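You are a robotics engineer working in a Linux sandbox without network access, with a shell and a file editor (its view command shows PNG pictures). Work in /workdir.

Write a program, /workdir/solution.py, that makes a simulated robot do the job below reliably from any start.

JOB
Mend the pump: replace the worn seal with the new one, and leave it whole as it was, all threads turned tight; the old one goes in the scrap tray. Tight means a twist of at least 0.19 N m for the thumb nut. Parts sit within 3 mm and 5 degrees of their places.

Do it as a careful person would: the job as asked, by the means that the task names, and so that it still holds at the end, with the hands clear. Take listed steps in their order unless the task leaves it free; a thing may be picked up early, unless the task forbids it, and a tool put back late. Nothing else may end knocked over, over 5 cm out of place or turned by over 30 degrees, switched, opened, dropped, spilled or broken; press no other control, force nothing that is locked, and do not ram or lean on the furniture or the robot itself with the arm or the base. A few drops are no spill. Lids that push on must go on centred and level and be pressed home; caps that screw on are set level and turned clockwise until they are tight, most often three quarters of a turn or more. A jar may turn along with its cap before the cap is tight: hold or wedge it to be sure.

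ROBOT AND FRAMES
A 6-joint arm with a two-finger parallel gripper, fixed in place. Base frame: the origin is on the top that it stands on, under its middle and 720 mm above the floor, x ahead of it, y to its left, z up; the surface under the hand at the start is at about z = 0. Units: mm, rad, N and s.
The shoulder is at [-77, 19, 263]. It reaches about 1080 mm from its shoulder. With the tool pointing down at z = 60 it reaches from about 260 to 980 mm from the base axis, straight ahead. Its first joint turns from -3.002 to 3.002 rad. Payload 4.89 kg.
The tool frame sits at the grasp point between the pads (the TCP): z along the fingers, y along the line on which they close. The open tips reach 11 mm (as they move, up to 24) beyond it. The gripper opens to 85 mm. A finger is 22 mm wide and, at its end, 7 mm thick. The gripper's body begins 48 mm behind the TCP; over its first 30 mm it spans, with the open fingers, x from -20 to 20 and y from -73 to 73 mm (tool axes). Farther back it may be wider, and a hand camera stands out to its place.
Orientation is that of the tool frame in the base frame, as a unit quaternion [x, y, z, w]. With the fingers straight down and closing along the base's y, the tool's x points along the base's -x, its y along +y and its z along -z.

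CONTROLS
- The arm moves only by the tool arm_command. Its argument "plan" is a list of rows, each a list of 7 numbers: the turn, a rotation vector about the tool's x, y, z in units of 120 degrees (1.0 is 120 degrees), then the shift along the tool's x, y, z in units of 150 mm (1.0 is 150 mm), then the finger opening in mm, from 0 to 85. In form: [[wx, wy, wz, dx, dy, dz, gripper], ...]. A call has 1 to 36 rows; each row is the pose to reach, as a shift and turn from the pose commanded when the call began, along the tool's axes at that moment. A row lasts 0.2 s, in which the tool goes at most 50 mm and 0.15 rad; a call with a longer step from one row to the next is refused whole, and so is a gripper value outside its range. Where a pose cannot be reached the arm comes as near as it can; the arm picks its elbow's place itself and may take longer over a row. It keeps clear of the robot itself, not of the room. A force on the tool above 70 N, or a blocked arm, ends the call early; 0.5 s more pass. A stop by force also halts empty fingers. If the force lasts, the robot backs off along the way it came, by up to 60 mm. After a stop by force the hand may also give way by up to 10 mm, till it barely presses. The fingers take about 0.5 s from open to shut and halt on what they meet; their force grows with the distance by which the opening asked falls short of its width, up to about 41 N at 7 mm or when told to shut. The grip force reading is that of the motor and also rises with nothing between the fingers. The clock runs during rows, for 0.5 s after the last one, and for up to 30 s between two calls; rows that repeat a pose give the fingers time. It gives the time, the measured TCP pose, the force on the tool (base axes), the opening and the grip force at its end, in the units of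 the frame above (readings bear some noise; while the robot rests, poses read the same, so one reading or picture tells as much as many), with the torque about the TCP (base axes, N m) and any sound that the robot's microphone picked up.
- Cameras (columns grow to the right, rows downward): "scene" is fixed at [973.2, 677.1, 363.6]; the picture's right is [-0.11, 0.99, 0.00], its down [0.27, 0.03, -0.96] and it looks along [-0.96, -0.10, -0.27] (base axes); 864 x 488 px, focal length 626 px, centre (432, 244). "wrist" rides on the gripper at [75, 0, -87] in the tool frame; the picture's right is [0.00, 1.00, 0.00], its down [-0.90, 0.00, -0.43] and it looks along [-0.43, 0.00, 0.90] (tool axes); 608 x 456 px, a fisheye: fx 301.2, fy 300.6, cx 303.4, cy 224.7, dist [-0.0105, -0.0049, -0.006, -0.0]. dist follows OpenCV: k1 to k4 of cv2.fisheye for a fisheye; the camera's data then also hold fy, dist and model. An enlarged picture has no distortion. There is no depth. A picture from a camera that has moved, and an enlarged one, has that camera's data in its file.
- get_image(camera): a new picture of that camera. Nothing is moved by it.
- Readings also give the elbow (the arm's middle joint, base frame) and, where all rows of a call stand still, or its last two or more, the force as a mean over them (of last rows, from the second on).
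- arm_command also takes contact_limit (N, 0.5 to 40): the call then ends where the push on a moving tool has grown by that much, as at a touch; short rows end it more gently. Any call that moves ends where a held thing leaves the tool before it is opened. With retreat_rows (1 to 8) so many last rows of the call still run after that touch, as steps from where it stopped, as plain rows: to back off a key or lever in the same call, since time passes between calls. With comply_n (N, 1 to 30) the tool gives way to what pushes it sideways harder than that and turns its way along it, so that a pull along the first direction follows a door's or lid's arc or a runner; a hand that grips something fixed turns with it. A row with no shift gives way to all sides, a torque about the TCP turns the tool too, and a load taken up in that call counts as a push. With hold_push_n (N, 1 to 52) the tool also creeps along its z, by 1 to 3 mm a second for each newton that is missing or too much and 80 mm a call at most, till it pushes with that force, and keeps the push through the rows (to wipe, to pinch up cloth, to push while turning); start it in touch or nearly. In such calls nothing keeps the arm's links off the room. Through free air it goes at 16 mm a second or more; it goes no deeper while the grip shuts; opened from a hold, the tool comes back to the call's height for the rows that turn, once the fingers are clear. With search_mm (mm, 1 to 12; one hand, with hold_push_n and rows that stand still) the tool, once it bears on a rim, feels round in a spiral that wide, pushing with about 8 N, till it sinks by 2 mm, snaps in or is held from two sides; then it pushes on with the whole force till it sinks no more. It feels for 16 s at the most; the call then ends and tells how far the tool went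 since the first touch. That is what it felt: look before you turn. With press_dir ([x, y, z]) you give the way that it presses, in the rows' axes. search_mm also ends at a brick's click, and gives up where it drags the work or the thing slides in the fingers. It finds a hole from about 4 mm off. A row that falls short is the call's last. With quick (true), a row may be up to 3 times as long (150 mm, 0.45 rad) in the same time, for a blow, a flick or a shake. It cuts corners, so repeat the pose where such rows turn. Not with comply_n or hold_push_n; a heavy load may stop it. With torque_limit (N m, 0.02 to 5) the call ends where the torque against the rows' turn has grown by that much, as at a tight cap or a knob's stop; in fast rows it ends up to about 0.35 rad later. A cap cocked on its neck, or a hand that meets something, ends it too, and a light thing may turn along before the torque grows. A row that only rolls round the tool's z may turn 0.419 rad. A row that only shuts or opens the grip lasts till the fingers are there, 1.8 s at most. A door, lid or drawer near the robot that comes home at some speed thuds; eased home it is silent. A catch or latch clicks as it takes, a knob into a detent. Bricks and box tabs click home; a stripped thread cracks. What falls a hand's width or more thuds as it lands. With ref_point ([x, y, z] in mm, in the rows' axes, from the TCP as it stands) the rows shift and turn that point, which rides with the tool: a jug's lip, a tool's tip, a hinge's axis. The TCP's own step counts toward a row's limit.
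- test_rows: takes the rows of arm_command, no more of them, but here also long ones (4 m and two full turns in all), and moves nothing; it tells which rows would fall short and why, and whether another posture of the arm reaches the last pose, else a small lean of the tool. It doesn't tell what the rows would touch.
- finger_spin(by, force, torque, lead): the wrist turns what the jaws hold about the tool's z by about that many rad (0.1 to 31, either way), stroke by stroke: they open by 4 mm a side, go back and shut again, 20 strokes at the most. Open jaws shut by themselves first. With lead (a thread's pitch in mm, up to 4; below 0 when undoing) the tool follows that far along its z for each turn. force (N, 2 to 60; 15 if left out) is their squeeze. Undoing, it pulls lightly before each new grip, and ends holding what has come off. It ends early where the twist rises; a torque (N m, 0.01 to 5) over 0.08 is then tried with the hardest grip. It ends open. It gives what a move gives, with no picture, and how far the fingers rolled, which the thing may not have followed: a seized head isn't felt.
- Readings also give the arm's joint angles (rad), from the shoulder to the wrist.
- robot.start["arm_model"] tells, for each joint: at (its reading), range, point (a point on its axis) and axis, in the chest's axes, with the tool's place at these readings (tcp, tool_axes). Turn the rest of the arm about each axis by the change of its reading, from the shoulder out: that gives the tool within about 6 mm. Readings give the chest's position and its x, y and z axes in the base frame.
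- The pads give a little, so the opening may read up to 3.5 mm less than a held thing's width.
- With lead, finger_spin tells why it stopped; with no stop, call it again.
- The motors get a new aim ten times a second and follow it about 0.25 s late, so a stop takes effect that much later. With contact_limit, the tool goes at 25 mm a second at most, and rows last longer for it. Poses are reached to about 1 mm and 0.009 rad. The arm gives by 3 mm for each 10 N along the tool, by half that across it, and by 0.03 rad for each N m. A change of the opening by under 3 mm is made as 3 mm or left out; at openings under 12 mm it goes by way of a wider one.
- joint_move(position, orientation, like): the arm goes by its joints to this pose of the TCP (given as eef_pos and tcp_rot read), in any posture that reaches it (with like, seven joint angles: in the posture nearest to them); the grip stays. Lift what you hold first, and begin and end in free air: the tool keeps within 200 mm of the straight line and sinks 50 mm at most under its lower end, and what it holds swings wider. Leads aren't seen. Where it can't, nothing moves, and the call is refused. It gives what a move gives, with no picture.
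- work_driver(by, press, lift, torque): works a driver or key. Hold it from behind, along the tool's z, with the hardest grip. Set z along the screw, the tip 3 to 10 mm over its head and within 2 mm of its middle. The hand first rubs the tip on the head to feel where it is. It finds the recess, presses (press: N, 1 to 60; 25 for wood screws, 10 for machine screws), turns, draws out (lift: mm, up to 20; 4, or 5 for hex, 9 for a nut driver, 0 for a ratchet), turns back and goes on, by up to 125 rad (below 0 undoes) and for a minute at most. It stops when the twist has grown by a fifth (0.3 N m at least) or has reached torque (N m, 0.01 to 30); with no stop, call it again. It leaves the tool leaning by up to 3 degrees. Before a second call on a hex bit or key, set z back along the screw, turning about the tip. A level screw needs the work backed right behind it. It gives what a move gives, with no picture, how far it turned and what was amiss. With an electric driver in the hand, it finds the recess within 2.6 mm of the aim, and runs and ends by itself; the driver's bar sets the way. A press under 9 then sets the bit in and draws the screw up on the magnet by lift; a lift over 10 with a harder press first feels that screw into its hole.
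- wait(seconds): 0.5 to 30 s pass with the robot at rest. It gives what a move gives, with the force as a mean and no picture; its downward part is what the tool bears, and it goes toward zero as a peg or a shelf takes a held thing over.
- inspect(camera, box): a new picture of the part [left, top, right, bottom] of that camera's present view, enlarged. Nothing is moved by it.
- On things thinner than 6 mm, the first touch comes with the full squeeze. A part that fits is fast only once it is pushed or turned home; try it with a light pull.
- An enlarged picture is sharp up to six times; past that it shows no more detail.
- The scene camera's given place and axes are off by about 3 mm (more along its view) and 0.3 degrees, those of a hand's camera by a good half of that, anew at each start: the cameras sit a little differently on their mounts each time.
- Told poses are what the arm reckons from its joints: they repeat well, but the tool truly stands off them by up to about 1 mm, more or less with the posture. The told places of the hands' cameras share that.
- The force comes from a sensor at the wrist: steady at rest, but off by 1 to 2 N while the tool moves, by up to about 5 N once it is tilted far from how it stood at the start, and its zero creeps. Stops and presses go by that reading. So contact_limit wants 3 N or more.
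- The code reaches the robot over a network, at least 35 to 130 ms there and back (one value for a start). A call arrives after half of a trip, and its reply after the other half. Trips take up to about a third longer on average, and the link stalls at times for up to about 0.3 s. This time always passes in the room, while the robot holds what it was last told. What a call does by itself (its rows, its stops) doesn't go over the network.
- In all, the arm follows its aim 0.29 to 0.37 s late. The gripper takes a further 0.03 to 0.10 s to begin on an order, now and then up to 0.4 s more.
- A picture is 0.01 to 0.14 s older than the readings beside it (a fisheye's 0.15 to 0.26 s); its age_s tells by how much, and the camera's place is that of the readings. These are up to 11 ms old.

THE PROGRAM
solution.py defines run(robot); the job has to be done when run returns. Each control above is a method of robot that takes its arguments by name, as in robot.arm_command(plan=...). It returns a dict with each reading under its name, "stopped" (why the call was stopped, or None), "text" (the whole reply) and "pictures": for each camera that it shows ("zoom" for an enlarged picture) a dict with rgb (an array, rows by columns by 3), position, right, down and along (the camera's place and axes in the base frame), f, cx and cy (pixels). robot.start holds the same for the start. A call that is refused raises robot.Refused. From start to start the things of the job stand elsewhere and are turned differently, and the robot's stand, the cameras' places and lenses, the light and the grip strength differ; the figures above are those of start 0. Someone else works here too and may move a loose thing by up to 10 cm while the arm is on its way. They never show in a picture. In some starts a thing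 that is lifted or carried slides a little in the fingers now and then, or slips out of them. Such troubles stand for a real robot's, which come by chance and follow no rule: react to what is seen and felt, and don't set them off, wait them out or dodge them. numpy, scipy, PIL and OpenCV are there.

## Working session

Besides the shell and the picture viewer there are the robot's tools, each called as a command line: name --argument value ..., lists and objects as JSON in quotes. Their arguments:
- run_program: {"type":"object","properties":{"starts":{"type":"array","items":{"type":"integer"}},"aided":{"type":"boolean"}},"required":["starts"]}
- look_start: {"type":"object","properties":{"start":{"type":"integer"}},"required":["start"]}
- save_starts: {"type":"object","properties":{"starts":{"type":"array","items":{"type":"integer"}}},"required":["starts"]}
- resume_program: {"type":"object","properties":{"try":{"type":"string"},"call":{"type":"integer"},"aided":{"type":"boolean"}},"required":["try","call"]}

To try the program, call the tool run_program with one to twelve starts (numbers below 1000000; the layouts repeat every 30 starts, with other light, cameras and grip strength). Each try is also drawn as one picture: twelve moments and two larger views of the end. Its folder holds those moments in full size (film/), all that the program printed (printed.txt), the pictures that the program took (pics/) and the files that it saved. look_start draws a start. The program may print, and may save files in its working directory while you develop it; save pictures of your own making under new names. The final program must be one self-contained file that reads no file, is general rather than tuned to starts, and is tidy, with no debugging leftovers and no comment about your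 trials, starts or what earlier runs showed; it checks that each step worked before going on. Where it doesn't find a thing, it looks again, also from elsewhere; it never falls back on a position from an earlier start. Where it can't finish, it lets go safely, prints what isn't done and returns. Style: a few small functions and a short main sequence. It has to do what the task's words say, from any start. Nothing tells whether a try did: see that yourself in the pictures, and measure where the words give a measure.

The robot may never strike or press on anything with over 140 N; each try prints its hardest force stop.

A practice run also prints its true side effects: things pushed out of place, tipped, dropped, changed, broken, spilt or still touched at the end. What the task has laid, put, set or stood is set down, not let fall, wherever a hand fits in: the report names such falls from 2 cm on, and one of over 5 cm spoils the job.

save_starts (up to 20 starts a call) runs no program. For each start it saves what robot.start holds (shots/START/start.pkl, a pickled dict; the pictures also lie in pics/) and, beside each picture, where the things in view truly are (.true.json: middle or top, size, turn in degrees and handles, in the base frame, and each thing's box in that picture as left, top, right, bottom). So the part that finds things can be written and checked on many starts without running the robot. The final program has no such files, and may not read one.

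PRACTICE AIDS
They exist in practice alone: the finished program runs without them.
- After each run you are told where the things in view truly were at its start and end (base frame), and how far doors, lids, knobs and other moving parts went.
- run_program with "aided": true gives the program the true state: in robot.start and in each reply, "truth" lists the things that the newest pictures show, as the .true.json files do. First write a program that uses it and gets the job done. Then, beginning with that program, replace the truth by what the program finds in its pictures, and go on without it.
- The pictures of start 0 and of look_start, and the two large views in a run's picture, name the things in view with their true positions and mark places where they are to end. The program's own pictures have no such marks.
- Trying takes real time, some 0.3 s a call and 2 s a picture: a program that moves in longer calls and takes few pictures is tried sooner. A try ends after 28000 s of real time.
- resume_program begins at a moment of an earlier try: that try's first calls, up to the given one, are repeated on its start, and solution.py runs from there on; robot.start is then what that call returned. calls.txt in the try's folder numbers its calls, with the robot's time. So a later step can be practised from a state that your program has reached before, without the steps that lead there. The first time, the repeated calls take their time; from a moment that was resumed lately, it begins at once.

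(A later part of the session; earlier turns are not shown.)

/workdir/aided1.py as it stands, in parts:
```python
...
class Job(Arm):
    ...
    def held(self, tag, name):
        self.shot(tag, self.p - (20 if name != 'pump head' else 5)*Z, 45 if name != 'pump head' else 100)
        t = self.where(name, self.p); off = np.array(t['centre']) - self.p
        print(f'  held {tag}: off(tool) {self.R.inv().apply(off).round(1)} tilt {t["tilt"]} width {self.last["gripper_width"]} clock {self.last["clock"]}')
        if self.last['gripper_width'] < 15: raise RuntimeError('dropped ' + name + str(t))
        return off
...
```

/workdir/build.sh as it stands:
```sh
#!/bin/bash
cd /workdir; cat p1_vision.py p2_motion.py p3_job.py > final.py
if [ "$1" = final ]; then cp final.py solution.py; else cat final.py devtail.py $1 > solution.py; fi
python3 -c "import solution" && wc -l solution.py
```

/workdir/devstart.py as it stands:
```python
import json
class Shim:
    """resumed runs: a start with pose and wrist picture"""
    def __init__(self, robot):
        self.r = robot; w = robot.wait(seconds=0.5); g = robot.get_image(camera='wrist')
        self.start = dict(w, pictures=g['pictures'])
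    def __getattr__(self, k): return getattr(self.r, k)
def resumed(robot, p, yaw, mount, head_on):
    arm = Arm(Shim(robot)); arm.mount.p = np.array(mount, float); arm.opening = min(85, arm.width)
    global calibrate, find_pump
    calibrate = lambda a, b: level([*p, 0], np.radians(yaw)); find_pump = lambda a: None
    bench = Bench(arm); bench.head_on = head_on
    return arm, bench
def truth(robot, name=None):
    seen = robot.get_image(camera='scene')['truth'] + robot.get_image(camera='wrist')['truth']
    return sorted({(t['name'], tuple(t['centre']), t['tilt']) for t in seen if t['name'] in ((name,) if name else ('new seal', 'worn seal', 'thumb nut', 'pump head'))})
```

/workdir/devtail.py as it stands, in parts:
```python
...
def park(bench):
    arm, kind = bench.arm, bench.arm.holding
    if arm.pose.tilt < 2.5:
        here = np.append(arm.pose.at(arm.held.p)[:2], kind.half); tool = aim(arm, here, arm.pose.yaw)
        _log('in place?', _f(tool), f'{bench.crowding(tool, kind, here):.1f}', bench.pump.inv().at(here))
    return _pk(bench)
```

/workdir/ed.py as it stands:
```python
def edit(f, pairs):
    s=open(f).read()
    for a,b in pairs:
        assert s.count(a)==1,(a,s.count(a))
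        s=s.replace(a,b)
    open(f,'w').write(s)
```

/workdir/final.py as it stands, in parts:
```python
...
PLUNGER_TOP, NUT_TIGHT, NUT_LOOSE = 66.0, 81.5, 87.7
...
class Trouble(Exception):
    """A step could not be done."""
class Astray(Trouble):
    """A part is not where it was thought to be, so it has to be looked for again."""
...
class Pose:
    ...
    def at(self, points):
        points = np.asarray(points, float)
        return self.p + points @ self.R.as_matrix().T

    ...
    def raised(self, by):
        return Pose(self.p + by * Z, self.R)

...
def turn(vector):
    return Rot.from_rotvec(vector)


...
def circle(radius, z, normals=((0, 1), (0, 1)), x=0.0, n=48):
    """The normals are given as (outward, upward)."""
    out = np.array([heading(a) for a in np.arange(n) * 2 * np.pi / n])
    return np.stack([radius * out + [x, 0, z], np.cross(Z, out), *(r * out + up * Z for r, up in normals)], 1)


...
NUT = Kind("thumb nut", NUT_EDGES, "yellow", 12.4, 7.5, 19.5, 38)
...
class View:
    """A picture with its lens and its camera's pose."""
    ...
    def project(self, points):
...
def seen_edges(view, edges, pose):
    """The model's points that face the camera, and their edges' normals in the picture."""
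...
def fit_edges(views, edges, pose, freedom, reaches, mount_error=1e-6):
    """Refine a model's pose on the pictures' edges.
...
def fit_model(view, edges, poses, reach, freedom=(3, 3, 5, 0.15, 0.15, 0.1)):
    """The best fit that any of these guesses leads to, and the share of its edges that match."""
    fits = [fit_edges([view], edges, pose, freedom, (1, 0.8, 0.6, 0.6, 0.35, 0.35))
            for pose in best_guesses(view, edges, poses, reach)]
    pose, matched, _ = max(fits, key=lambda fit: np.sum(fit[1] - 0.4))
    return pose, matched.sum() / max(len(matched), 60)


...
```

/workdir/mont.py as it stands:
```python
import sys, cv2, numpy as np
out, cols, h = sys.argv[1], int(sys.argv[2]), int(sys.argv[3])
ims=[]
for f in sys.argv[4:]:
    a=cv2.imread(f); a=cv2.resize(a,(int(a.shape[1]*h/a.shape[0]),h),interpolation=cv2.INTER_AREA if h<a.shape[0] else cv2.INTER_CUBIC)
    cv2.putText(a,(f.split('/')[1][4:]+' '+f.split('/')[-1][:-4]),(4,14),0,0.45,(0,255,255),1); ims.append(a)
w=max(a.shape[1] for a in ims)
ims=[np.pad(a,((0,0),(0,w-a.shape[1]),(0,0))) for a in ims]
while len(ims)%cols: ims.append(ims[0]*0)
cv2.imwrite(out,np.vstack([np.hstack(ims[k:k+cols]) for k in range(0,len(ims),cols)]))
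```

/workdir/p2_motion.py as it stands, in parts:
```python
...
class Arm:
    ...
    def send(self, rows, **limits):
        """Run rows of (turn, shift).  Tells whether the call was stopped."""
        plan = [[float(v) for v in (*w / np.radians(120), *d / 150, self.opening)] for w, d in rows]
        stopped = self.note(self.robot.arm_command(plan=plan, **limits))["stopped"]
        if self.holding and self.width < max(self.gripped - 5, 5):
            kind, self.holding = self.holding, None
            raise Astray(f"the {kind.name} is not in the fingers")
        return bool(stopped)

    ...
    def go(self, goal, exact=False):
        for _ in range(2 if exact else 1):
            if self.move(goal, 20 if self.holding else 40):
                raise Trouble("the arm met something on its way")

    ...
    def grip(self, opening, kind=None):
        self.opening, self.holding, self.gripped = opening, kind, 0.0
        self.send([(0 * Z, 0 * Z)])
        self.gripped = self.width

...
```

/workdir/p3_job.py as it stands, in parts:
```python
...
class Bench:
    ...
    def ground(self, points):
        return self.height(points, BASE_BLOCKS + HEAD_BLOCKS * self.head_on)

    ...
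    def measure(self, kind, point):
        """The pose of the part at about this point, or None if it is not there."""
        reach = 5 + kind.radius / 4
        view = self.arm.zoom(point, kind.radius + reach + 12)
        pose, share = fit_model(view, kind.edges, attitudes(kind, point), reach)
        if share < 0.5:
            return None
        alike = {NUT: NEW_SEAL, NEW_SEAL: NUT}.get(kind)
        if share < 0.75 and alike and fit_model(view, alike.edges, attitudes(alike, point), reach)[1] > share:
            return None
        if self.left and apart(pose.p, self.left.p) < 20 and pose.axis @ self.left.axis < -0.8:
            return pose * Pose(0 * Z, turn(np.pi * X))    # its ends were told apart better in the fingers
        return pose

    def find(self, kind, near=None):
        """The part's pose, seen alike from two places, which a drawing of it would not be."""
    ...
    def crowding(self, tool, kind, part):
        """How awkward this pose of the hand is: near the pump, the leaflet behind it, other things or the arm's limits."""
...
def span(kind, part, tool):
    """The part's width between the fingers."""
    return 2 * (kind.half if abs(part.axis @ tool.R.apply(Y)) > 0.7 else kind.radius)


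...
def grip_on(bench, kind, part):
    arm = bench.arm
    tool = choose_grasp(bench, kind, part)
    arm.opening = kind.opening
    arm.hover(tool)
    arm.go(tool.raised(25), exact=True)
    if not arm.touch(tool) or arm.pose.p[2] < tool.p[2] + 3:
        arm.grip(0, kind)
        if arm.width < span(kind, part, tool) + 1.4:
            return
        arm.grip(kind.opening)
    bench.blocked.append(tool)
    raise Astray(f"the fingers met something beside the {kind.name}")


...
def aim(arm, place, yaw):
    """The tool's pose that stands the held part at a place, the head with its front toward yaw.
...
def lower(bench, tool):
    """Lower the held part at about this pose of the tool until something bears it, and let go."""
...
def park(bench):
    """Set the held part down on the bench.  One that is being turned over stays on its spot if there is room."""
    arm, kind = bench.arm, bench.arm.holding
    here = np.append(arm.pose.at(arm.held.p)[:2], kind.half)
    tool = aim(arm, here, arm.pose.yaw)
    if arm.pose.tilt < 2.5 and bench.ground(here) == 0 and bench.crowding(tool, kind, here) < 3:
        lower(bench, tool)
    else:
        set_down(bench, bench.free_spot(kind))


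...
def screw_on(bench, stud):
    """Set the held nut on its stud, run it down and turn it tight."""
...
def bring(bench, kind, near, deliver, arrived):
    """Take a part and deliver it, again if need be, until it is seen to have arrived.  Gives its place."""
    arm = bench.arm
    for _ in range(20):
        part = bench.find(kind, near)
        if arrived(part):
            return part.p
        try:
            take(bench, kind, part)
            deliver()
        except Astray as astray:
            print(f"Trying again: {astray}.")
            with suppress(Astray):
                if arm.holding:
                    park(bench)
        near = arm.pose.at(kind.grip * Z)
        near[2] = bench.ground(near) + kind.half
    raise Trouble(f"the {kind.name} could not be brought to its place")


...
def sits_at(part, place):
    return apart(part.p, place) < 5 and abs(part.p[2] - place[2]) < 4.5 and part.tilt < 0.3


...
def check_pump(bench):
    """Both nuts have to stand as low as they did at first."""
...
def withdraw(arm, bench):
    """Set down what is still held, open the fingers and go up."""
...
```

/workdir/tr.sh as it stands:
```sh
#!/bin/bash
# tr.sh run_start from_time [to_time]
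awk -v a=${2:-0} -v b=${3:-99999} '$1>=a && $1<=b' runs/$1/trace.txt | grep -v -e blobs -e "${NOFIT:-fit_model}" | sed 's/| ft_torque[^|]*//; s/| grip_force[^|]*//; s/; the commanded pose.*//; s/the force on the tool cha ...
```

```bash
cd /workdir && grep -h "in place" runs/026_*/trace.txt | head -20; grep -h "look_in_hand" runs/02[236]*/trace.txt | awk '{print $NF}' | sort -n | uniq -c | awk '{printf "%s:%s ", $2, $1}'; echo; ./tr.sh 026_start106 615 800 | cut -c1-170; grep calibrate runs/026_start106/trace.txt runs/026_start116/trace.txt; sed -n '312,325p' runs/026_start106/calls.txt | cut -c1-120
```

```text
646.0 c324 in place? <[385.  600.   20.5] y160.4 t137.2> 109.4 [  54.  -132.9    7.5]
753.3 c375 in place? <[355.4 542.6  18.4] y-105.1 t134.2> 11.2 [  -0.1 -129.3    7.5]
793.0 c393 in place? <[330.1 507.4  21.1] y15.1 t137.6> 5.8 [ -72.2 -136.3    7.5]
879.4 c436 in place? <[321.3 649.2  25.9] y-45.3 t180.0> 55.7 [ 36.5 -38.6   7.5]
912.5 c453 in place? <[348.4 552.4  19.8] y15.9 t139.5> 9.6 [  -1.7 -131.9    7.5]
14.8:1 21.1:9 21.2:9 21.4:2 21.5:2 21.6:13 21.8:6 21.9:14 22.0:30 22.1:17 23.9:1 24.0:8 24.1:4 24.3:18 24.4:21 24.5:6 24.6:2 24.7:6 24.8:103 24.9:20 25.0:14 27.3:1 75.9:24 76.0:64 76.2:9 77.1:2 
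615.6 c308 grip_on  thumb nut <[385.9 598.    7.5] y0.6 t0.7> -> None 
618.3 c310 look_in_hand -> None lean 0.9 w 24.8
620.3 c311    ! eef_pos: [385.6, 597.6, 99.8] | ft_force: [-0.7, -0.3, -0.5] | w: 0.0 | stopped in row 3: the held thing left the tool
620.3 c311 seat RAISED the thumb nut is not in the fingers
628.7 c316 find  thumb nut [385.7 597.5   7.5] -> <[401.7 593.9  17.1] y71.2 t90.4> 
628.7 c316 choose_grasp  thumb nut <[401.7 593.9  12.5] y71.2 t90.4> -> <[412.6 589.9  25.7] y160.0 t135.0> 
643.3 c322 grip_on  thumb nut <[401.7 593.9  12.5] y71.2 t90.4> -> None 
646.0 c324 look_in_hand -> None lean 42.8 w 24.1
646.0 c324 seat RAISED the thumb nut sits askew in the fingers
646.0 c324 in place? <[385.  600.   20.5] y160.4 t137.2> 109.4 [  54.  -132.9    7.5]
650.8 c326    ! eef_pos: [385.0, 566.2, 125.0] | ft_force: [-0.6, -0.6, -0.4] | w: 0.0 | heard: thud | stopped in row 9: the held thing left the tool
650.8 c326 set_down RAISED the thumb nut is not in the fingers
662.7 c331 find  thumb nut [378.6 574.9   7.5] -> <[320.9 617.1  10.7] y3.3 t27.7> 
662.7 c331 choose_grasp  thumb nut <[320.9 617.1  12.4] y3.3 t27.7> -> <[325.7 612.1  31.9] y-46.4 t180.0> 
673.2 c336 grip_on  thumb nut <[320.9 617.1  12.4] y3.3 t27.7> -> None 
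676.1 c338 look_in_hand -> None lean 152.4 w 24.4
676.1 c338 seat RAISED the thumb nut sits askew in the fingers
685.9 c342    ! eef_pos: [356.8, 562.0, 27.7] | ft_force: [-0.1, 0.8, 0.0] | w: 24.4 | stopped in row 14: touch
688.4 c344 set_down  [360.4 558.4   0. ] -> None 
738.4 c368 find  thumb nut [363.9 555.5   7.5] -> <[360.2 558.    6.5] y0.7 t179.3> 
738.4 c368 choose_grasp  thumb nut <[360.2 558.    7.5] y0.7 t179.3> -> <[363.2 569.2  25.7] y-105.0 t135.0> 
750.5 c373 grip_on  thumb nut <[360.2 558.    7.5] y0.7 t179.3> -> None 
753.3 c375 look_in_hand -> None lean 137.4 w 24.1
753.3 c375 seat RAISED the thumb nut sits askew in the fingers
753.3 c375 in place? <[355.4 542.6  18.4] y-105.1 t134.2> 11.2 [  -0.1 -129.3    7.5]
766.7 c380    ! eef_pos: [328.8, 514.7, 24.5] | ft_force: [-0.4, -0.4, -0.8] | w: 24.1 | stopped in row 12: touch
769.2 c382 set_down  [312.2 510.4   0. ] -> None 
778.6 c386 find  thumb nut [315.  511.6   7.5] -> <[312.4 502.9  13.2] y-74.1 t89.8> 
778.6 c386 choose_grasp  thumb nut <[312.4 502.9  12.4] y-74.1 t89.8> -> <[301.3 499.9  25.8] y15.2 t135.1> 
790.1 c391 grip_on  thumb nut <[312.4 502.9  12.4] y-74.1 t89.8> -> None 
793.0 c393 look_in_hand -> None lean 42.4 w 24.1
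793.0 c393 seat RAISED the thumb nut sits askew in the fingers
793.0 c393 in place? <[330.1 507.4  21.1] y15.1 t137.6> 5.8 [ -72.2 -136.3    7.5]
runs/026_start106/trace.txt:19.8 c10 calibrate -> <[268.5 650.4  -0. ] y45.0 t0.0> mount [ 74.2  -0.4 -86.4]
runs/026_start116/trace.txt:20.1 c9 calibrate -> <[162.7 615.2  -0. ] y45.0 t0.0> mount [ 75.9  -0.7 -89.4]
312 488.1 s arm_command
313 492.0 s arm_command
314 493.0 s arm_command
315 496.5 s arm_command
316 497.5 s arm_command
317 498.6 s arm_command
318 502.4 s arm_command
319 503.5 s arm_command
320 507.0 s arm_command
321 508.0 s arm_command
322 509.1 s arm_command
323 513.3 s arm_command
324 514.4 s arm_command
325 517.9 s arm_command
```

```bash
cd /workdir && awk '$1>=688 && $1<=739' runs/026_start106/trace.txt | cut -c1-220; ls runs/026_start106/pics | awk -F_ '{print $1}' | tr '\n' ' ' | tail -c 600; awk '$2>=688 && $2<=705' runs/026_start106/calls.txt
```

```text
688.4 c344 set_down  [360.4 558.4   0. ] -> None 
690.3 c345 blobs   thumb nut -> ([360.4 558.4   7.5] [245.9 633.4  81.5] [219.  649.   17.5]) 
691.5 c346 fit_model -> (<[360.5 558.1  10.5] y1.2 t178.5> 0.63) 
691.5 c346 fit_model -> (<[359.4 559.6  12.8] y38.4 t88.8> 0.23) 
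695.5 c348 fit_model -> (<[359.6 558.   12. ] y-0.0 t179.2> 0.46) 
697.5 c349 fit_model -> (<[359.6 557.9  12.5] y-0.1 t179.2> 0.46) 
699.4 c350 fit_model -> (<[214.8 646.3  22.4] y21.1 t64.4> 0.45) 
702.1 c351 blobs   thumb nut -> ([248.7 630.6  81.5] [253.8 873.1   7.5] [291.3 910.6   7.5]) 
703.2 c352 fit_model -> (<[355.8 547.4  11.5] y0.0 t60.2> 0.00) 
705.2 c353 fit_model -> (<[249.7 877.8  11.7] y18.5 t60.2> 0.65) 
705.2 c353 fit_model -> (<[254.8 876.2  11.1] y56.3 t88.1> 0.44) 
709.9 c355 fit_model -> (<[254.5 869.4  14.7] y22.6 t66.0> 0.42) 
711.7 c356 fit_model -> (<[299.  915.1  11.3] y-52.3 t92.3> 0.38) 
715.3 c357 blobs   thumb nut -> ([360.4 558.4   7.5] [249.4 632.7  81.5]) 
716.5 c358 fit_model -> (<[359.1 557.2   5.8] y-0.1 t3.4> 0.39) 
718.3 c359 fit_model -> (<[360.1 557.7   3.8] y0.7 t2.9> 0.40) 
722.0 c360 blobs   thumb nut -> ([361.8 559.8   7.5] [248.7 630.6  81.5] [202.  603.8   7.5] [197.8 602.4   7.5]) 
723.1 c361 fit_model -> (<[359.7 556.4   4.4] y0.3 t179.8> 0.47) 
725.0 c362 fit_model -> (<[359.7 556.5   4.4] y0.4 t179.5> 0.49) 
726.9 c363 fit_model -> (<[200.  608.7  11. ] y4.5 t61.5> 0.29) 
728.8 c364 fit_model -> (<[200.2 610.2  11.1] y25.4 t102.0> 0.30) 
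732.4 c365 blobs   thumb nut -> ([360.4 555.6   7.5] [250.1 632.   81.5] [228.2 690.7   7.5] [226.8 695.    7.5]) 
733.5 c366 fit_model -> (<[360.4 559.4   4.3] y1.0 t179.7> 0.56) 
733.5 c366 fit_model -> (<[358.2 554.9  12.9] y-16.8 t59.1> 0.33) 
738.4 c368 fit_model -> (<[360.2 558.    6.5] y0.7 t179.3> 0.65) 
738.4 c368 fit_model -> (<[359.9 558.4   9.9] y40.0 t138.2> 0.38) 
738.4 c368 find  thumb nut [363.9 555.5   7.5] -> <[360.2 558.    6.5] y0.7 t179.3> 
738.4 c368 choose_grasp  thumb nut <[360.2 558.    7.5] y0.7 t179.3> -> <[363.2 569.2  25.7] y-105.0 t135.0> 
423 423 425 425 428 428 429 429 438 438 442 442 444 444 447 447 448 448 457 457 462 462 464 464 466 466 469 469 470 470 478 478 487 487 489 489 492 492 494 494 496 496 498 498 500 500 502 502 505 505 507 507 509 509 511 511 513 513 516 516 518 518 520 520 522 522 524 524 526 526 528 528 531 531 532 532 540 540 550 550 552 552 555 555 556 556 564 564 573 573 575 575 578 578 579 579 587 587 591 591 593 593 596 596 597 597 608 608 610 610 612 612 615 615 616 616 624 624 633 633 635 635 638 638 639 639 647 647 655 655 657 657 660 660 661 661 670 670 674 674 729 729 731 731 734 734 739 739 744 744 436 688.4 s arm_command
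437 690.3 s arm_command
438 690.3 s get_image
439 691.5 s wait
440 691.5 s inspect
441 694.5 s arm_command
442 695.5 s wait
443 695.6 s inspect
444 697.5 s wait
445 697.5 s inspect
446 699.4 s wait
447 699.4 s inspect
448 702.1 s arm_command
449 702.1 s get_image
450 703.2 s wait
451 703.3 s inspect
```

```bash
cd /workdir && P=runs/026_start106/pics; ls $P | grep -E "^4[3-9]" | grep png | tr '\n' ' '; python3 mont.py v/a.png 4 330 $P/438_wrist.png $P/440_zoom.png $P/443_zoom.png $P/449_wrist.png 2>&1 | tail -1; ls $P | grep -E "^4[3-9]" | grep png | head -30
```

```text
438_zoom.png 442_wrist.png 444_zoom.png 447_zoom.png 448_wrist.png 457_zoom.png 462_wrist.png 464_zoom.png 466_zoom.png 469_zoom.png 470_wrist.png 478_zoom.png 487_wrist.png 489_zoom.png 492_zoom.png 494_zoom.png 496_zoom.png 498_wrist.png AttributeError: 'NoneType' object has no attribute 'shape'
438_zoom.png
442_wrist.png
444_zoom.png
447_zoom.png
448_wrist.png
457_zoom.png
462_wrist.png
464_zoom.png
466_zoom.png
469_zoom.png
470_wrist.png
478_zoom.png
487_wrist.png
489_zoom.png
492_zoom.png
494_zoom.png
496_zoom.png
498_wrist.png
```

```bash
cd /workdir && P=runs/026_start106/pics; ls $P | grep png | wc -l; grep -c -E "get_image|inspect" runs/026_start106/calls.txt; grep -E "get_image|inspect" runs/026_start106/calls.txt | awk '{print NR, $0}' | awk '$3>=688 && $3<=740' | head -8; ls $P | grep png | awk '{print NR, $0}' | sed -n '1,5p;88,125p' | tr '\n' ' '
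```

```text
153
151
93 438 690.3 s get_image
94 440 691.5 s inspect
95 443 695.6 s inspect
96 445 697.5 s inspect
97 447 699.4 s inspect
98 449 702.1 s get_image
99 451 703.3 s inspect
100 453 705.2 s inspect
1 000_scene.png 2 000_wrist.png 3 002_scene.png 4 004_wrist.png 5 006_zoom.png 88 457_zoom.png 89 462_wrist.png 90 464_zoom.png 91 466_zoom.png 92 469_zoom.png 93 470_wrist.png 94 478_zoom.png 95 487_wrist.png 96 489_zoom.png 97 492_zoom.png 98 494_zoom.png 99 496_zoom.png 100 498_wrist.png 101 500_zoom.png 102 502_zoom.png 103 505_zoom.png 104 507_zoom.png 105 509_wrist.png 106 511_zoom.png 107 513_zoom.png 108 516_wrist.png 109 518_zoom.png 110 520_zoom.png 111 522_zoom.png 112 524_zoom.png 113 526_wrist.png 114 528_zoom.png 115 531_zoom.png 116 532_wrist.png 117 540_zoom.png 118 550_wrist.png 119 552_zoom.png 120 555_zoom.png 121 556_wrist.png 122 564_zoom.png 123 573_wrist.png 124 575_zoom.png 125 578_zoom.png 
```

```bash
cd /workdir && P=runs/026_start106/pics; python3 mont.py v/a.png 4 330 $P/487_wrist.png $P/489_zoom.png $P/492_zoom.png $P/498_wrist.png $P/511_zoom.png $P/518_zoom.png $P/528_zoom.png $P/531_zoom.png
```

```text
(no output)
```

View /workdir/v/a.png

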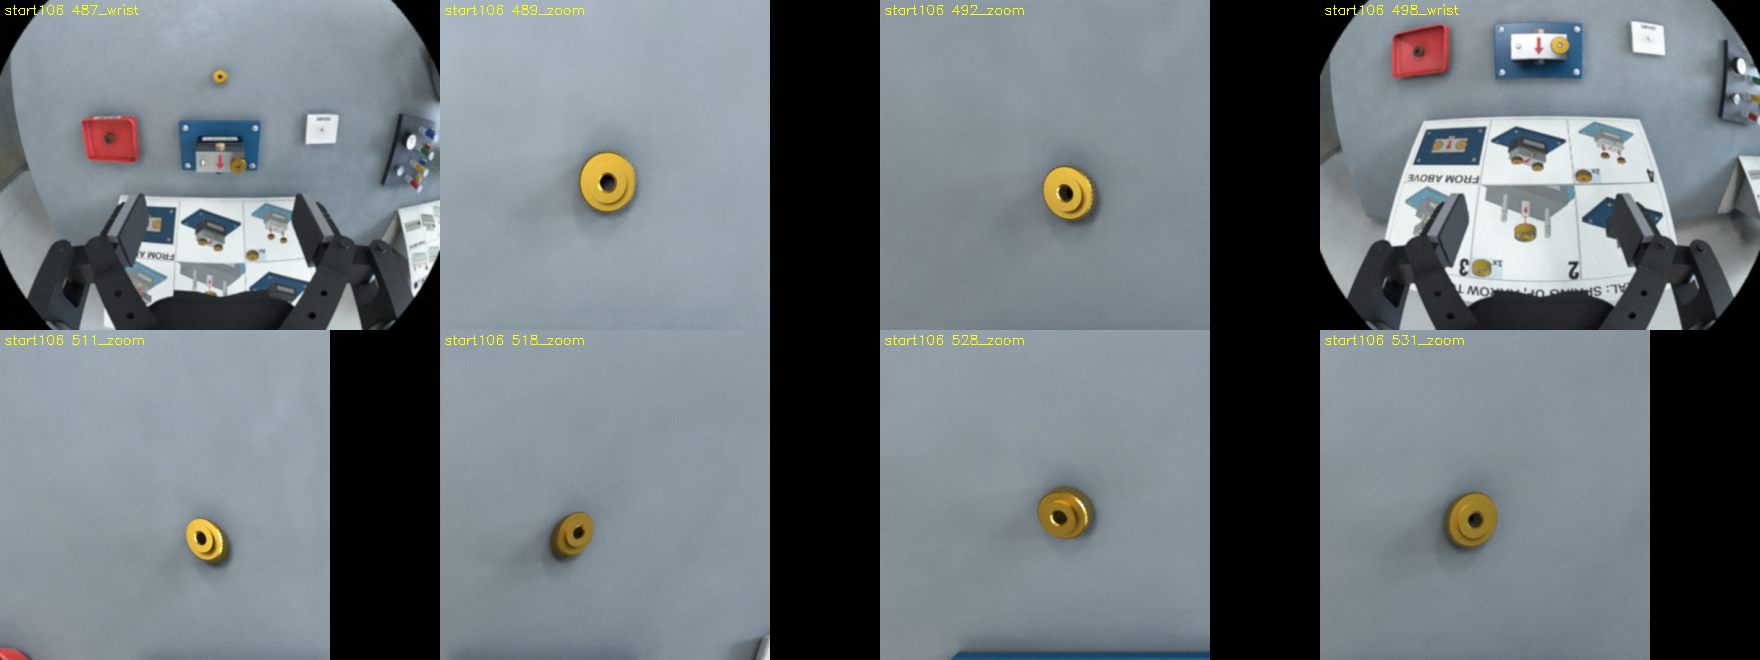

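```bash
cd /workdir && cat t10.py; cat > t16.py <<'E'
import json, sys
from final import *
def load(f):
    d=json.load(open(f[:-4]+'.json')); d['rgb']=cv2.imread(f)[:,:,::-1].copy(); return View(d)
P='runs/026_start106/pics/'
out=[]
for n in (489,492,511,518,528,531):
    v=load(P+f'{n}_zoom.png')
    pose,share=fit_model(v,NUT.edges,[Pose(np.array([360,558,7.5]),turn(np.pi*X))],8)
    pose,m,_=fit_edges([v],NUT.edges,pose,(.1,.1,.1,.01,.01,.01),(0.35,))
    pts,_=seen_edges(v,NUT.edges,pose)
    if len(pts)!=len(m): print('len',len(pts),len(m)); pts=pts[:len(m)]; m=m[:len(pts)]
    key=[(round(float(np.hypot(*p[:2])),1),round(float(p[2]),1) if abs(np.hypot(*p[:2])-12.3)>.01 or p[2] in (6.7,-2.3) else 'w') for p in pts]
    print(n,round(share,2),{k:(key.count(k),round(float(np.mean([x for x,kk in zip(m,key) if kk==k])),2)) for k in dict.fromkeys(key)})
    img=(v.rgb[:,:,::-1]*255).astype(np.uint8); c=v.project(pose.p); s=4; r=70
    x0,y0=int(c[0]-r),int(c[1]-r); crop=cv2.resize(img[max(y0,0):y0+2*r,max(x0,0):x0+2*r],None,fx=s,fy=s,interpolation=cv2.INTER_CUBIC)
    for p,w in zip(v.project(pose.at(pts)),m): cv2.circle(crop,(int((p[0]-x0+.5)*s),int((p[1]-y0+.5)*s)),2,(0,255,0) if w>.4 else (0,0,255),-1)
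    out.append(cv2.resize(crop,(500,500)))
cv2.imwrite('v/a.png',np.vstack([np.hstack(out[:3]),np.hstack(out[3:])]))
E
python3 t16.py
```

```text
from t8 import *
rng = np.random.default_rng(0); bad = []; qs = []; t0 = time.time(); n = 0
for f in sorted(glob.glob('runs/019_start30/e*.png')):
    tag = f.split('/')[-1][4:-4]; kind = NUT if 'nut' in tag else NEW_SEAL; m = load(f); v = view(m)
    if 'hand' in tag:
        v.camera = Pose(np.array(m['mount']), Rot.from_quat(m['mountq']))
        was = Pose(np.array(m['held'][0]), Rot.from_quat(m['held'][1]))
        poses = [Pose(was.p + deeper * Z, turn(swing * Y) * was.R) for deeper in (-4, 0, 4) for swing in np.arange(-16, 16) * np.pi / 16]
        p, q = fit_model(v, kind.edges, poses, 8, (3, 1, 4, 0.03, 0.15, 0.02))
        L = lambda h: np.degrees(np.arctan2(-h.axis[0], -h.axis[2])).round()
        print(tag, 'was', was.p, L(was), 'fit', p.p, L(p), round(q, 2)); continue
    for k in range(2):
        c = np.array(TRUE[tag.rsplit('_', 1)[0]], float); g = c + [2, -.5, 0] + np.append(rng.uniform(-3, 3, 2), 0); g[2] = kind.half + 10 * (c[2] > 15)
        t = 0 if '_up' in tag else 180 if 'down' in tag else 90
        p, q = fit_model(v, kind.edges, attitudes(kind, g), 8); qs.append(q); n += 1
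        if abs(np.degrees(p.tilt) - t) > 6 or q < .6: bad.append(f'{tag}:{np.degrees(p.tilt):.0f}/{q:.2f}')
print(len(bad), n, np.mean(qs), bad, (time.time() - t0) / n)
489 0.62 {(12.3, 'w'): (16, 0.88), (12.3, 6.7): (6, 0.33), (12.3, -2.3): (42, 0.38), (11.5, -2.7): (48, 0.71), (7.9, -7.5): (48, 0.39), (4.0, -7.5): (48, 0.78), (3.3, -6.8): (48, 0.85)}
492 0.46 {(12.3, 'w'): (16, 0.19), (12.3, 6.7): (22, 0.59), (12.3, -2.3): (26, 0.0), (11.5, -2.7): (48, 0.83), (7.9, -7.5): (48, 0.34), (4.0, -7.5): (48, 0.92), (3.3, -6.8): (48, 0.06)}
511 0.38 {(12.3, 'w'): (16, 0.19), (12.3, 6.7): (23, 0.96), (12.3, -2.3): (25, 0.64), (11.5, -2.7): (48, 0.08), (7.9, -7.5): (48, 0.43), (4.0, -7.5): (48, 0.21), (3.3, -6.8): (48, 0.5)}
518 0.5 {(12.3, 'w'): (16, 0.94), (12.3, 6.7): (23, 0.83), (12.3, -2.3): (25, 0.96), (11.5, -2.7): (48, 0.23), (7.9, -7.5): (48, 0.25), (4.0, -7.5): (48, 0.08), (3.3, -6.8): (48, 0.75)}
528 0.55 {(12.3, 'w'): (16, 1.0), (12.3, 6.7): (23, 1.0), (12.3, -2.3): (25, 0.88), (11.5, -2.7): (48, 0.1), (7.9, -7.5): (48, 0.43), (4.0, -7.5): (48, 0.54), (3.3, -6.8): (48, 0.56)}
531 0.64 {(12.3, 'w'): (16, 0.88), (12.3, 6.7): (22, 0.67), (12.3, -2.3): (26, 0.92), (11.5, -2.7): (48, 0.4), (7.9, -7.5): (48, 0.53), (4.0, -7.5): (48, 0.38), (3.3, -6.8): (48, 1.0)}
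```

View /workdir/v/a.png

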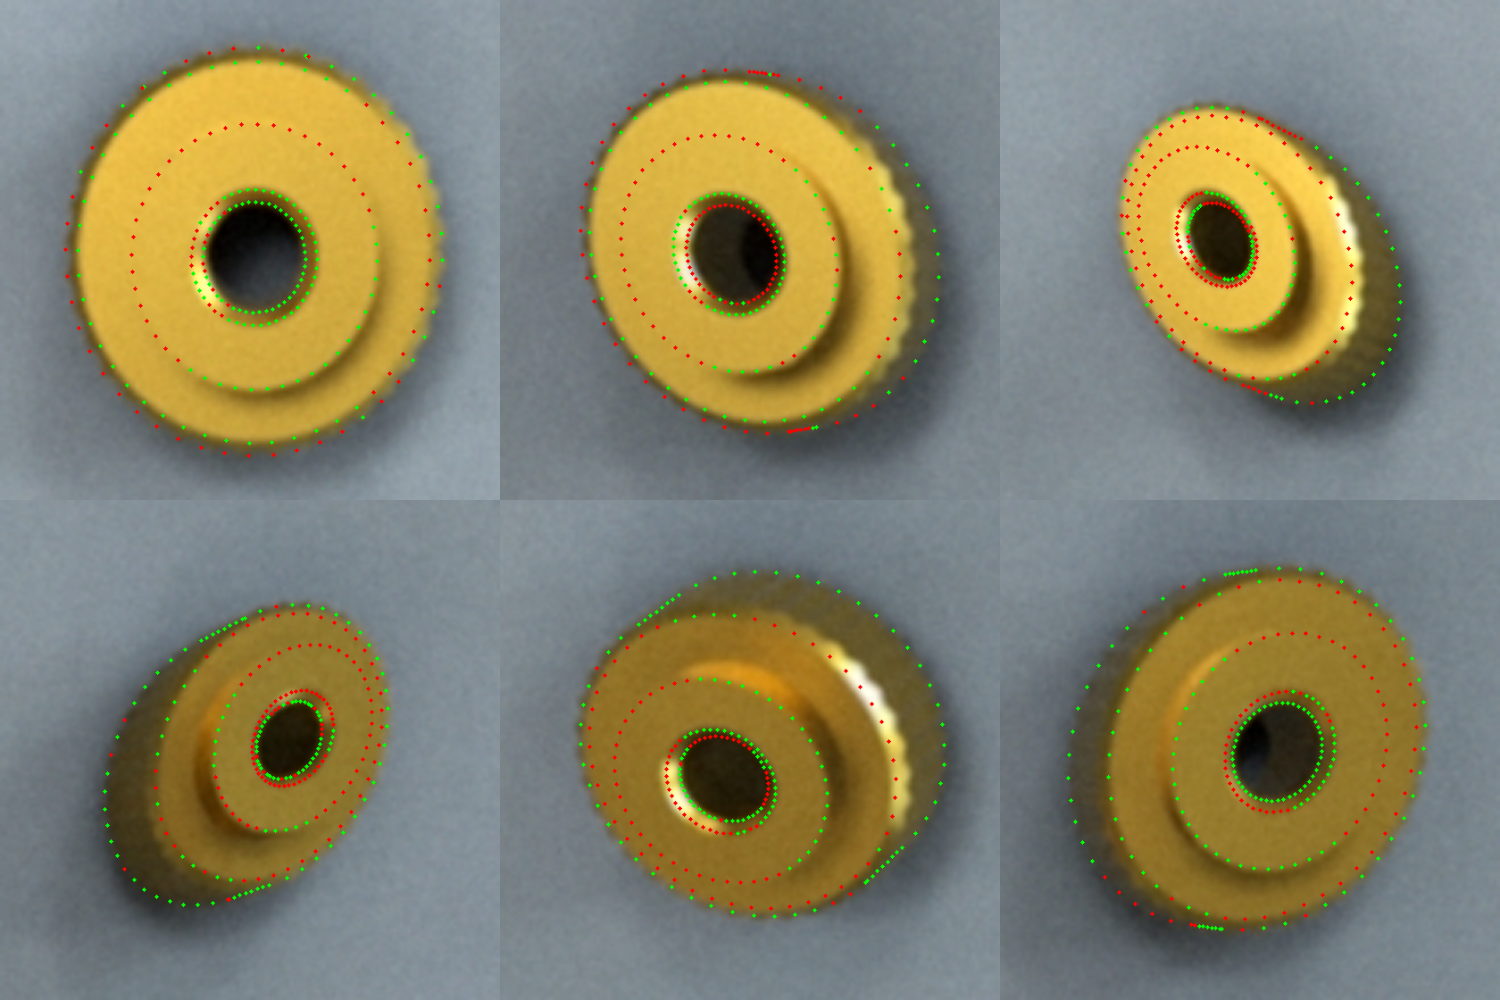

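```bash
cd /workdir && cat > e.py <<'E'
from ed import edit
edit('p2_motion.py', [
("""            kind, self.holding = self.holding, None
            raise Astray""", """            kind = self.holding
            self.grip(kind.opening)     # the fingers may have shut on a pin instead
            raise Astray"""),
("""raise Trouble("the arm met something on its way")""", """raise Astray("the arm met something on its way")"""),
])
edit('p3_job.py', [
("""        if share < 0.5:
            return None
        alike""", """        if share < (0.5 if pose.tilt < 3 else 0.4):     # an underside shows fewer edges
            return None
        alike"""),
("""        if arm.width < span(kind, part, tool) + 1.4:""", """        if -4 < arm.width - span(kind, part, tool) < 1.4:"""),
("""    here = np.append(arm.pose.at(arm.held.p)[:2], kind.half)
    tool = aim(arm, here, arm.pose.yaw)
    if arm.pose.tilt < 2.5 and bench.ground(here) == 0 and bench.crowding(tool, kind, here) < 3:
        lower(bench, tool)""", """    here = np.append(arm.pose.at(arm.held.p)[:2], kind.half)
    tool = aim(arm, here, arm.pose.yaw)
    if arm.pose.tilt < 2.5 and bench.ground(here) == 0 and bench.crowding(tool.raised(8), kind, here) < 5:
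        lower(bench, tool)"""),
("""        part = bench.find(kind, near)
        if arrived(part):
            return part.p
        try:
            take""", """        try:
            part = bench.find(kind, near)
            if arrived(part):
                return part.p
            take"""),
])
edit('devtail.py', [("""bench.crowding(tool, kind, here):.1f}'""", """bench.crowding(tool.raised(8), kind, here):.1f}'""")])
E
python3 e.py; cat > d8.py <<'E'
def run(robot):
    arm, bench = resumed(robot, (268.5, 650.4), 45.0, (74.2, -0.4, -86.4), True)
    bench.dealt_with = [bench.studs[0]]
    stud = bench.studs[1]
    bring(bench, NUT, np.array([363.9, 555.5, 7.5]), lambda: screw_on(bench, stud), lambda part: sits_at(part, stud + NUT_TIGHT * Z))
    check_pump(bench)
    withdraw(arm, bench)
E
./build.sh "devstart.py d8.py"
```

```text
1069 solution.py
```

resume_program --try "026_start106" --call 436

```text
start 106: the program ran to its end; ended at 940 s after 155 calls; force stops 0; side effects: none; picture: runs/027_start106/film.png
truly, at the start (base frame, mm): new seal middle [203.0, 537.0, 6.0], turned -4.0 degrees; pump head middle [269.0, 651.0, 62.0], turned 45.0 degrees; thumb nut middle [249.0, 631.0, 82.0], turned 45.0 degrees; thumb nut middle [289.0, 670.0, 82.0], turned 45.0 degrees; scrap top [438.0, 792.0, 4.0], turned 42.0 degrees; seal rest middle [156.0, 481.0, 7.0], turned 49.0 degrees; bleed screw middle [-73.0, 366.0, 23.0], turned 45.0 degrees; vacuum gauge middle [-16.0, 309.0, 27.0], turned 45.0 degrees; red cartridge middle [-137.0, 342.0, 46.0], turned 45.0 degrees; leaflet middle [129.0, 816.0, 133.0], turned 45.0 degrees; yellow cartridge middle [-105.0, 310.0, 46.0], turned 45.0 degrees; green cartridge middle [-72.0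, 277.0, 46.0], turned 45.0 degrees; blue cartridge middle [-40.0, 245.0, 46.0], turned 45.0 degrees; fittings holder middle [-88.0, 293.0, 8.0], turned 45.0 degrees; yellow stopcock middle [-174.0, 301.0, 23.0], turned 45.0 degrees; blue stopcock middle [-142.0, 269.0, 23.0], turned 45.0 degrees
truly, at the end (base frame, mm): pump head middle [268.0, 650.0, 62.0], turned 45.0 degrees; thumb nut middle [249.0, 631.0, 82.0], turned 27.0 degrees; thumb nut middle [289.0, 670.0, 82.0], turned 77.0 degrees; worn seal middle [440.0, 793.0, 10.0], turned 90.0 degrees; scrap top [438.0, 792.0, 4.0], turned 42.0 degrees; leaflet middle [129.0, 816.0, 133.0], turned 45.0 degrees; seal rest middle [156.0, 481.0, 7.0], turned 49.0 degrees; scrap tray middle [438.0, 792.0, 11.0], turned 42.0 degrees
Trying again: the thumb nut sits askew in the fingers.
Trying again: the thumb nut sits askew in the fingers.
Trying again: the thumb nut is not in the fingers.
```

```bash
cd /workdir && ./tr.sh 027_start106 0 860 | cut -c1-170
```

```text
702.6 c7 find  thumb nut [363.9 555.5   7.5] -> <[359.1 557.7  12.1] y-0.2 t179.1> 
702.6 c7 choose_grasp  thumb nut <[359.1 557.7   7.5] y-0.2 t179.1> -> <[347.9 554.7  25.7] y15.0 t135.0> 
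715.1 c12 grip_on  thumb nut <[359.1 557.7   7.5] y-0.2 t179.1> -> None 
717.8 c14 look_in_hand -> None lean 137.0 w 24.4
717.8 c14 seat RAISED the thumb nut sits askew in the fingers
717.8 c14 in place? <[377.1 561.8  20.4] y14.7 t134.2> -0.5 [  -0.6 -131.     7.5]
725.2 c16    ! eef_pos: [377.1, 561.8, 25.7] | ft_force: [-1.0, -0.6, -1.2] | w: 24.4 | stopped in row 13: touch
735.8 c22 find  thumb nut [363.5 558.2   7.5] -> <[358.6 555.   13.8] y-72.6 t89.8> 
735.8 c22 choose_grasp  thumb nut <[358.6 555.   12.4] y-72.6 t89.8> -> <[347.5 552.   25.8] y15.3 t135.1> 
747.2 c27 grip_on  thumb nut <[358.6 555.   12.4] y-72.6 t89.8> -> None 
750.1 c29 look_in_hand -> None lean 43.6 w 24.4
750.1 c29 seat RAISED the thumb nut sits askew in the fingers
750.1 c29 in place? <[374.4 559.6  20.4] y15.1 t136.4> -0.5 [  -2.8 -131.7    7.5]
757.0 c31    ! eef_pos: [374.0, 559.5, 25.0] | ft_force: [-0.9, 0.0, 0.2] | w: 24.4 | stopped in row 14: touch
768.3 c37 find  thumb nut [360.8 556.4   7.5] -> <[358.6 555.9   8. ] y0.1 t1.3> 
768.3 c37 choose_grasp  thumb nut <[358.6 555.9   8. ] y0.1 t1.3> -> <[358.6 555.9  27.5] y15.0 t180.0> 
779.3 c42 grip_on  thumb nut <[358.6 555.9   8. ] y0.1 t1.3> -> None 
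782.4 c44 look_in_hand -> None lean 0.1 w 24.4
786.3 c46    ! eef_pos: [320.4, 619.7, 124.5] | ft_force: [-0.3, -0.6, -0.2] | w: 0.0 | heard: thud | stopped in row 5: the held thing left the tool
787.4 c47 seat RAISED the thumb nut is not in the fingers
796.0 c52 find  thumb nut [320.2 619.7   7.5] -> <[333.7 591.    5. ] y-1.6 t0.6> 
796.0 c52 choose_grasp  thumb nut <[333.7 591.    7.5] y-1.6 t0.6> -> <[333.7 591.   27. ] y0.0 t180.0> 
807.0 c57 grip_on  thumb nut <[333.7 591.    7.5] y-1.6 t0.6> -> None 
810.0 c59 look_in_hand -> None lean 0.3 w 24.8
815.5 c62 look_in_hand -> None lean 0.4 w 24.8
820.1 c65    ! eef_pos: [287.4, 671.0, 107.1] | ft_force: [-0.3, -0.6, 0.2] | w: 24.4 | stopped in row 7: touch
820.1 c65 seat  [288.3 670.2  87.7] -0.79 84.00 -> None err [-0.3 -0.2  0.3]
```

```bash
cd /workdir && ./build.sh
```

```text
1046 solution.py
```

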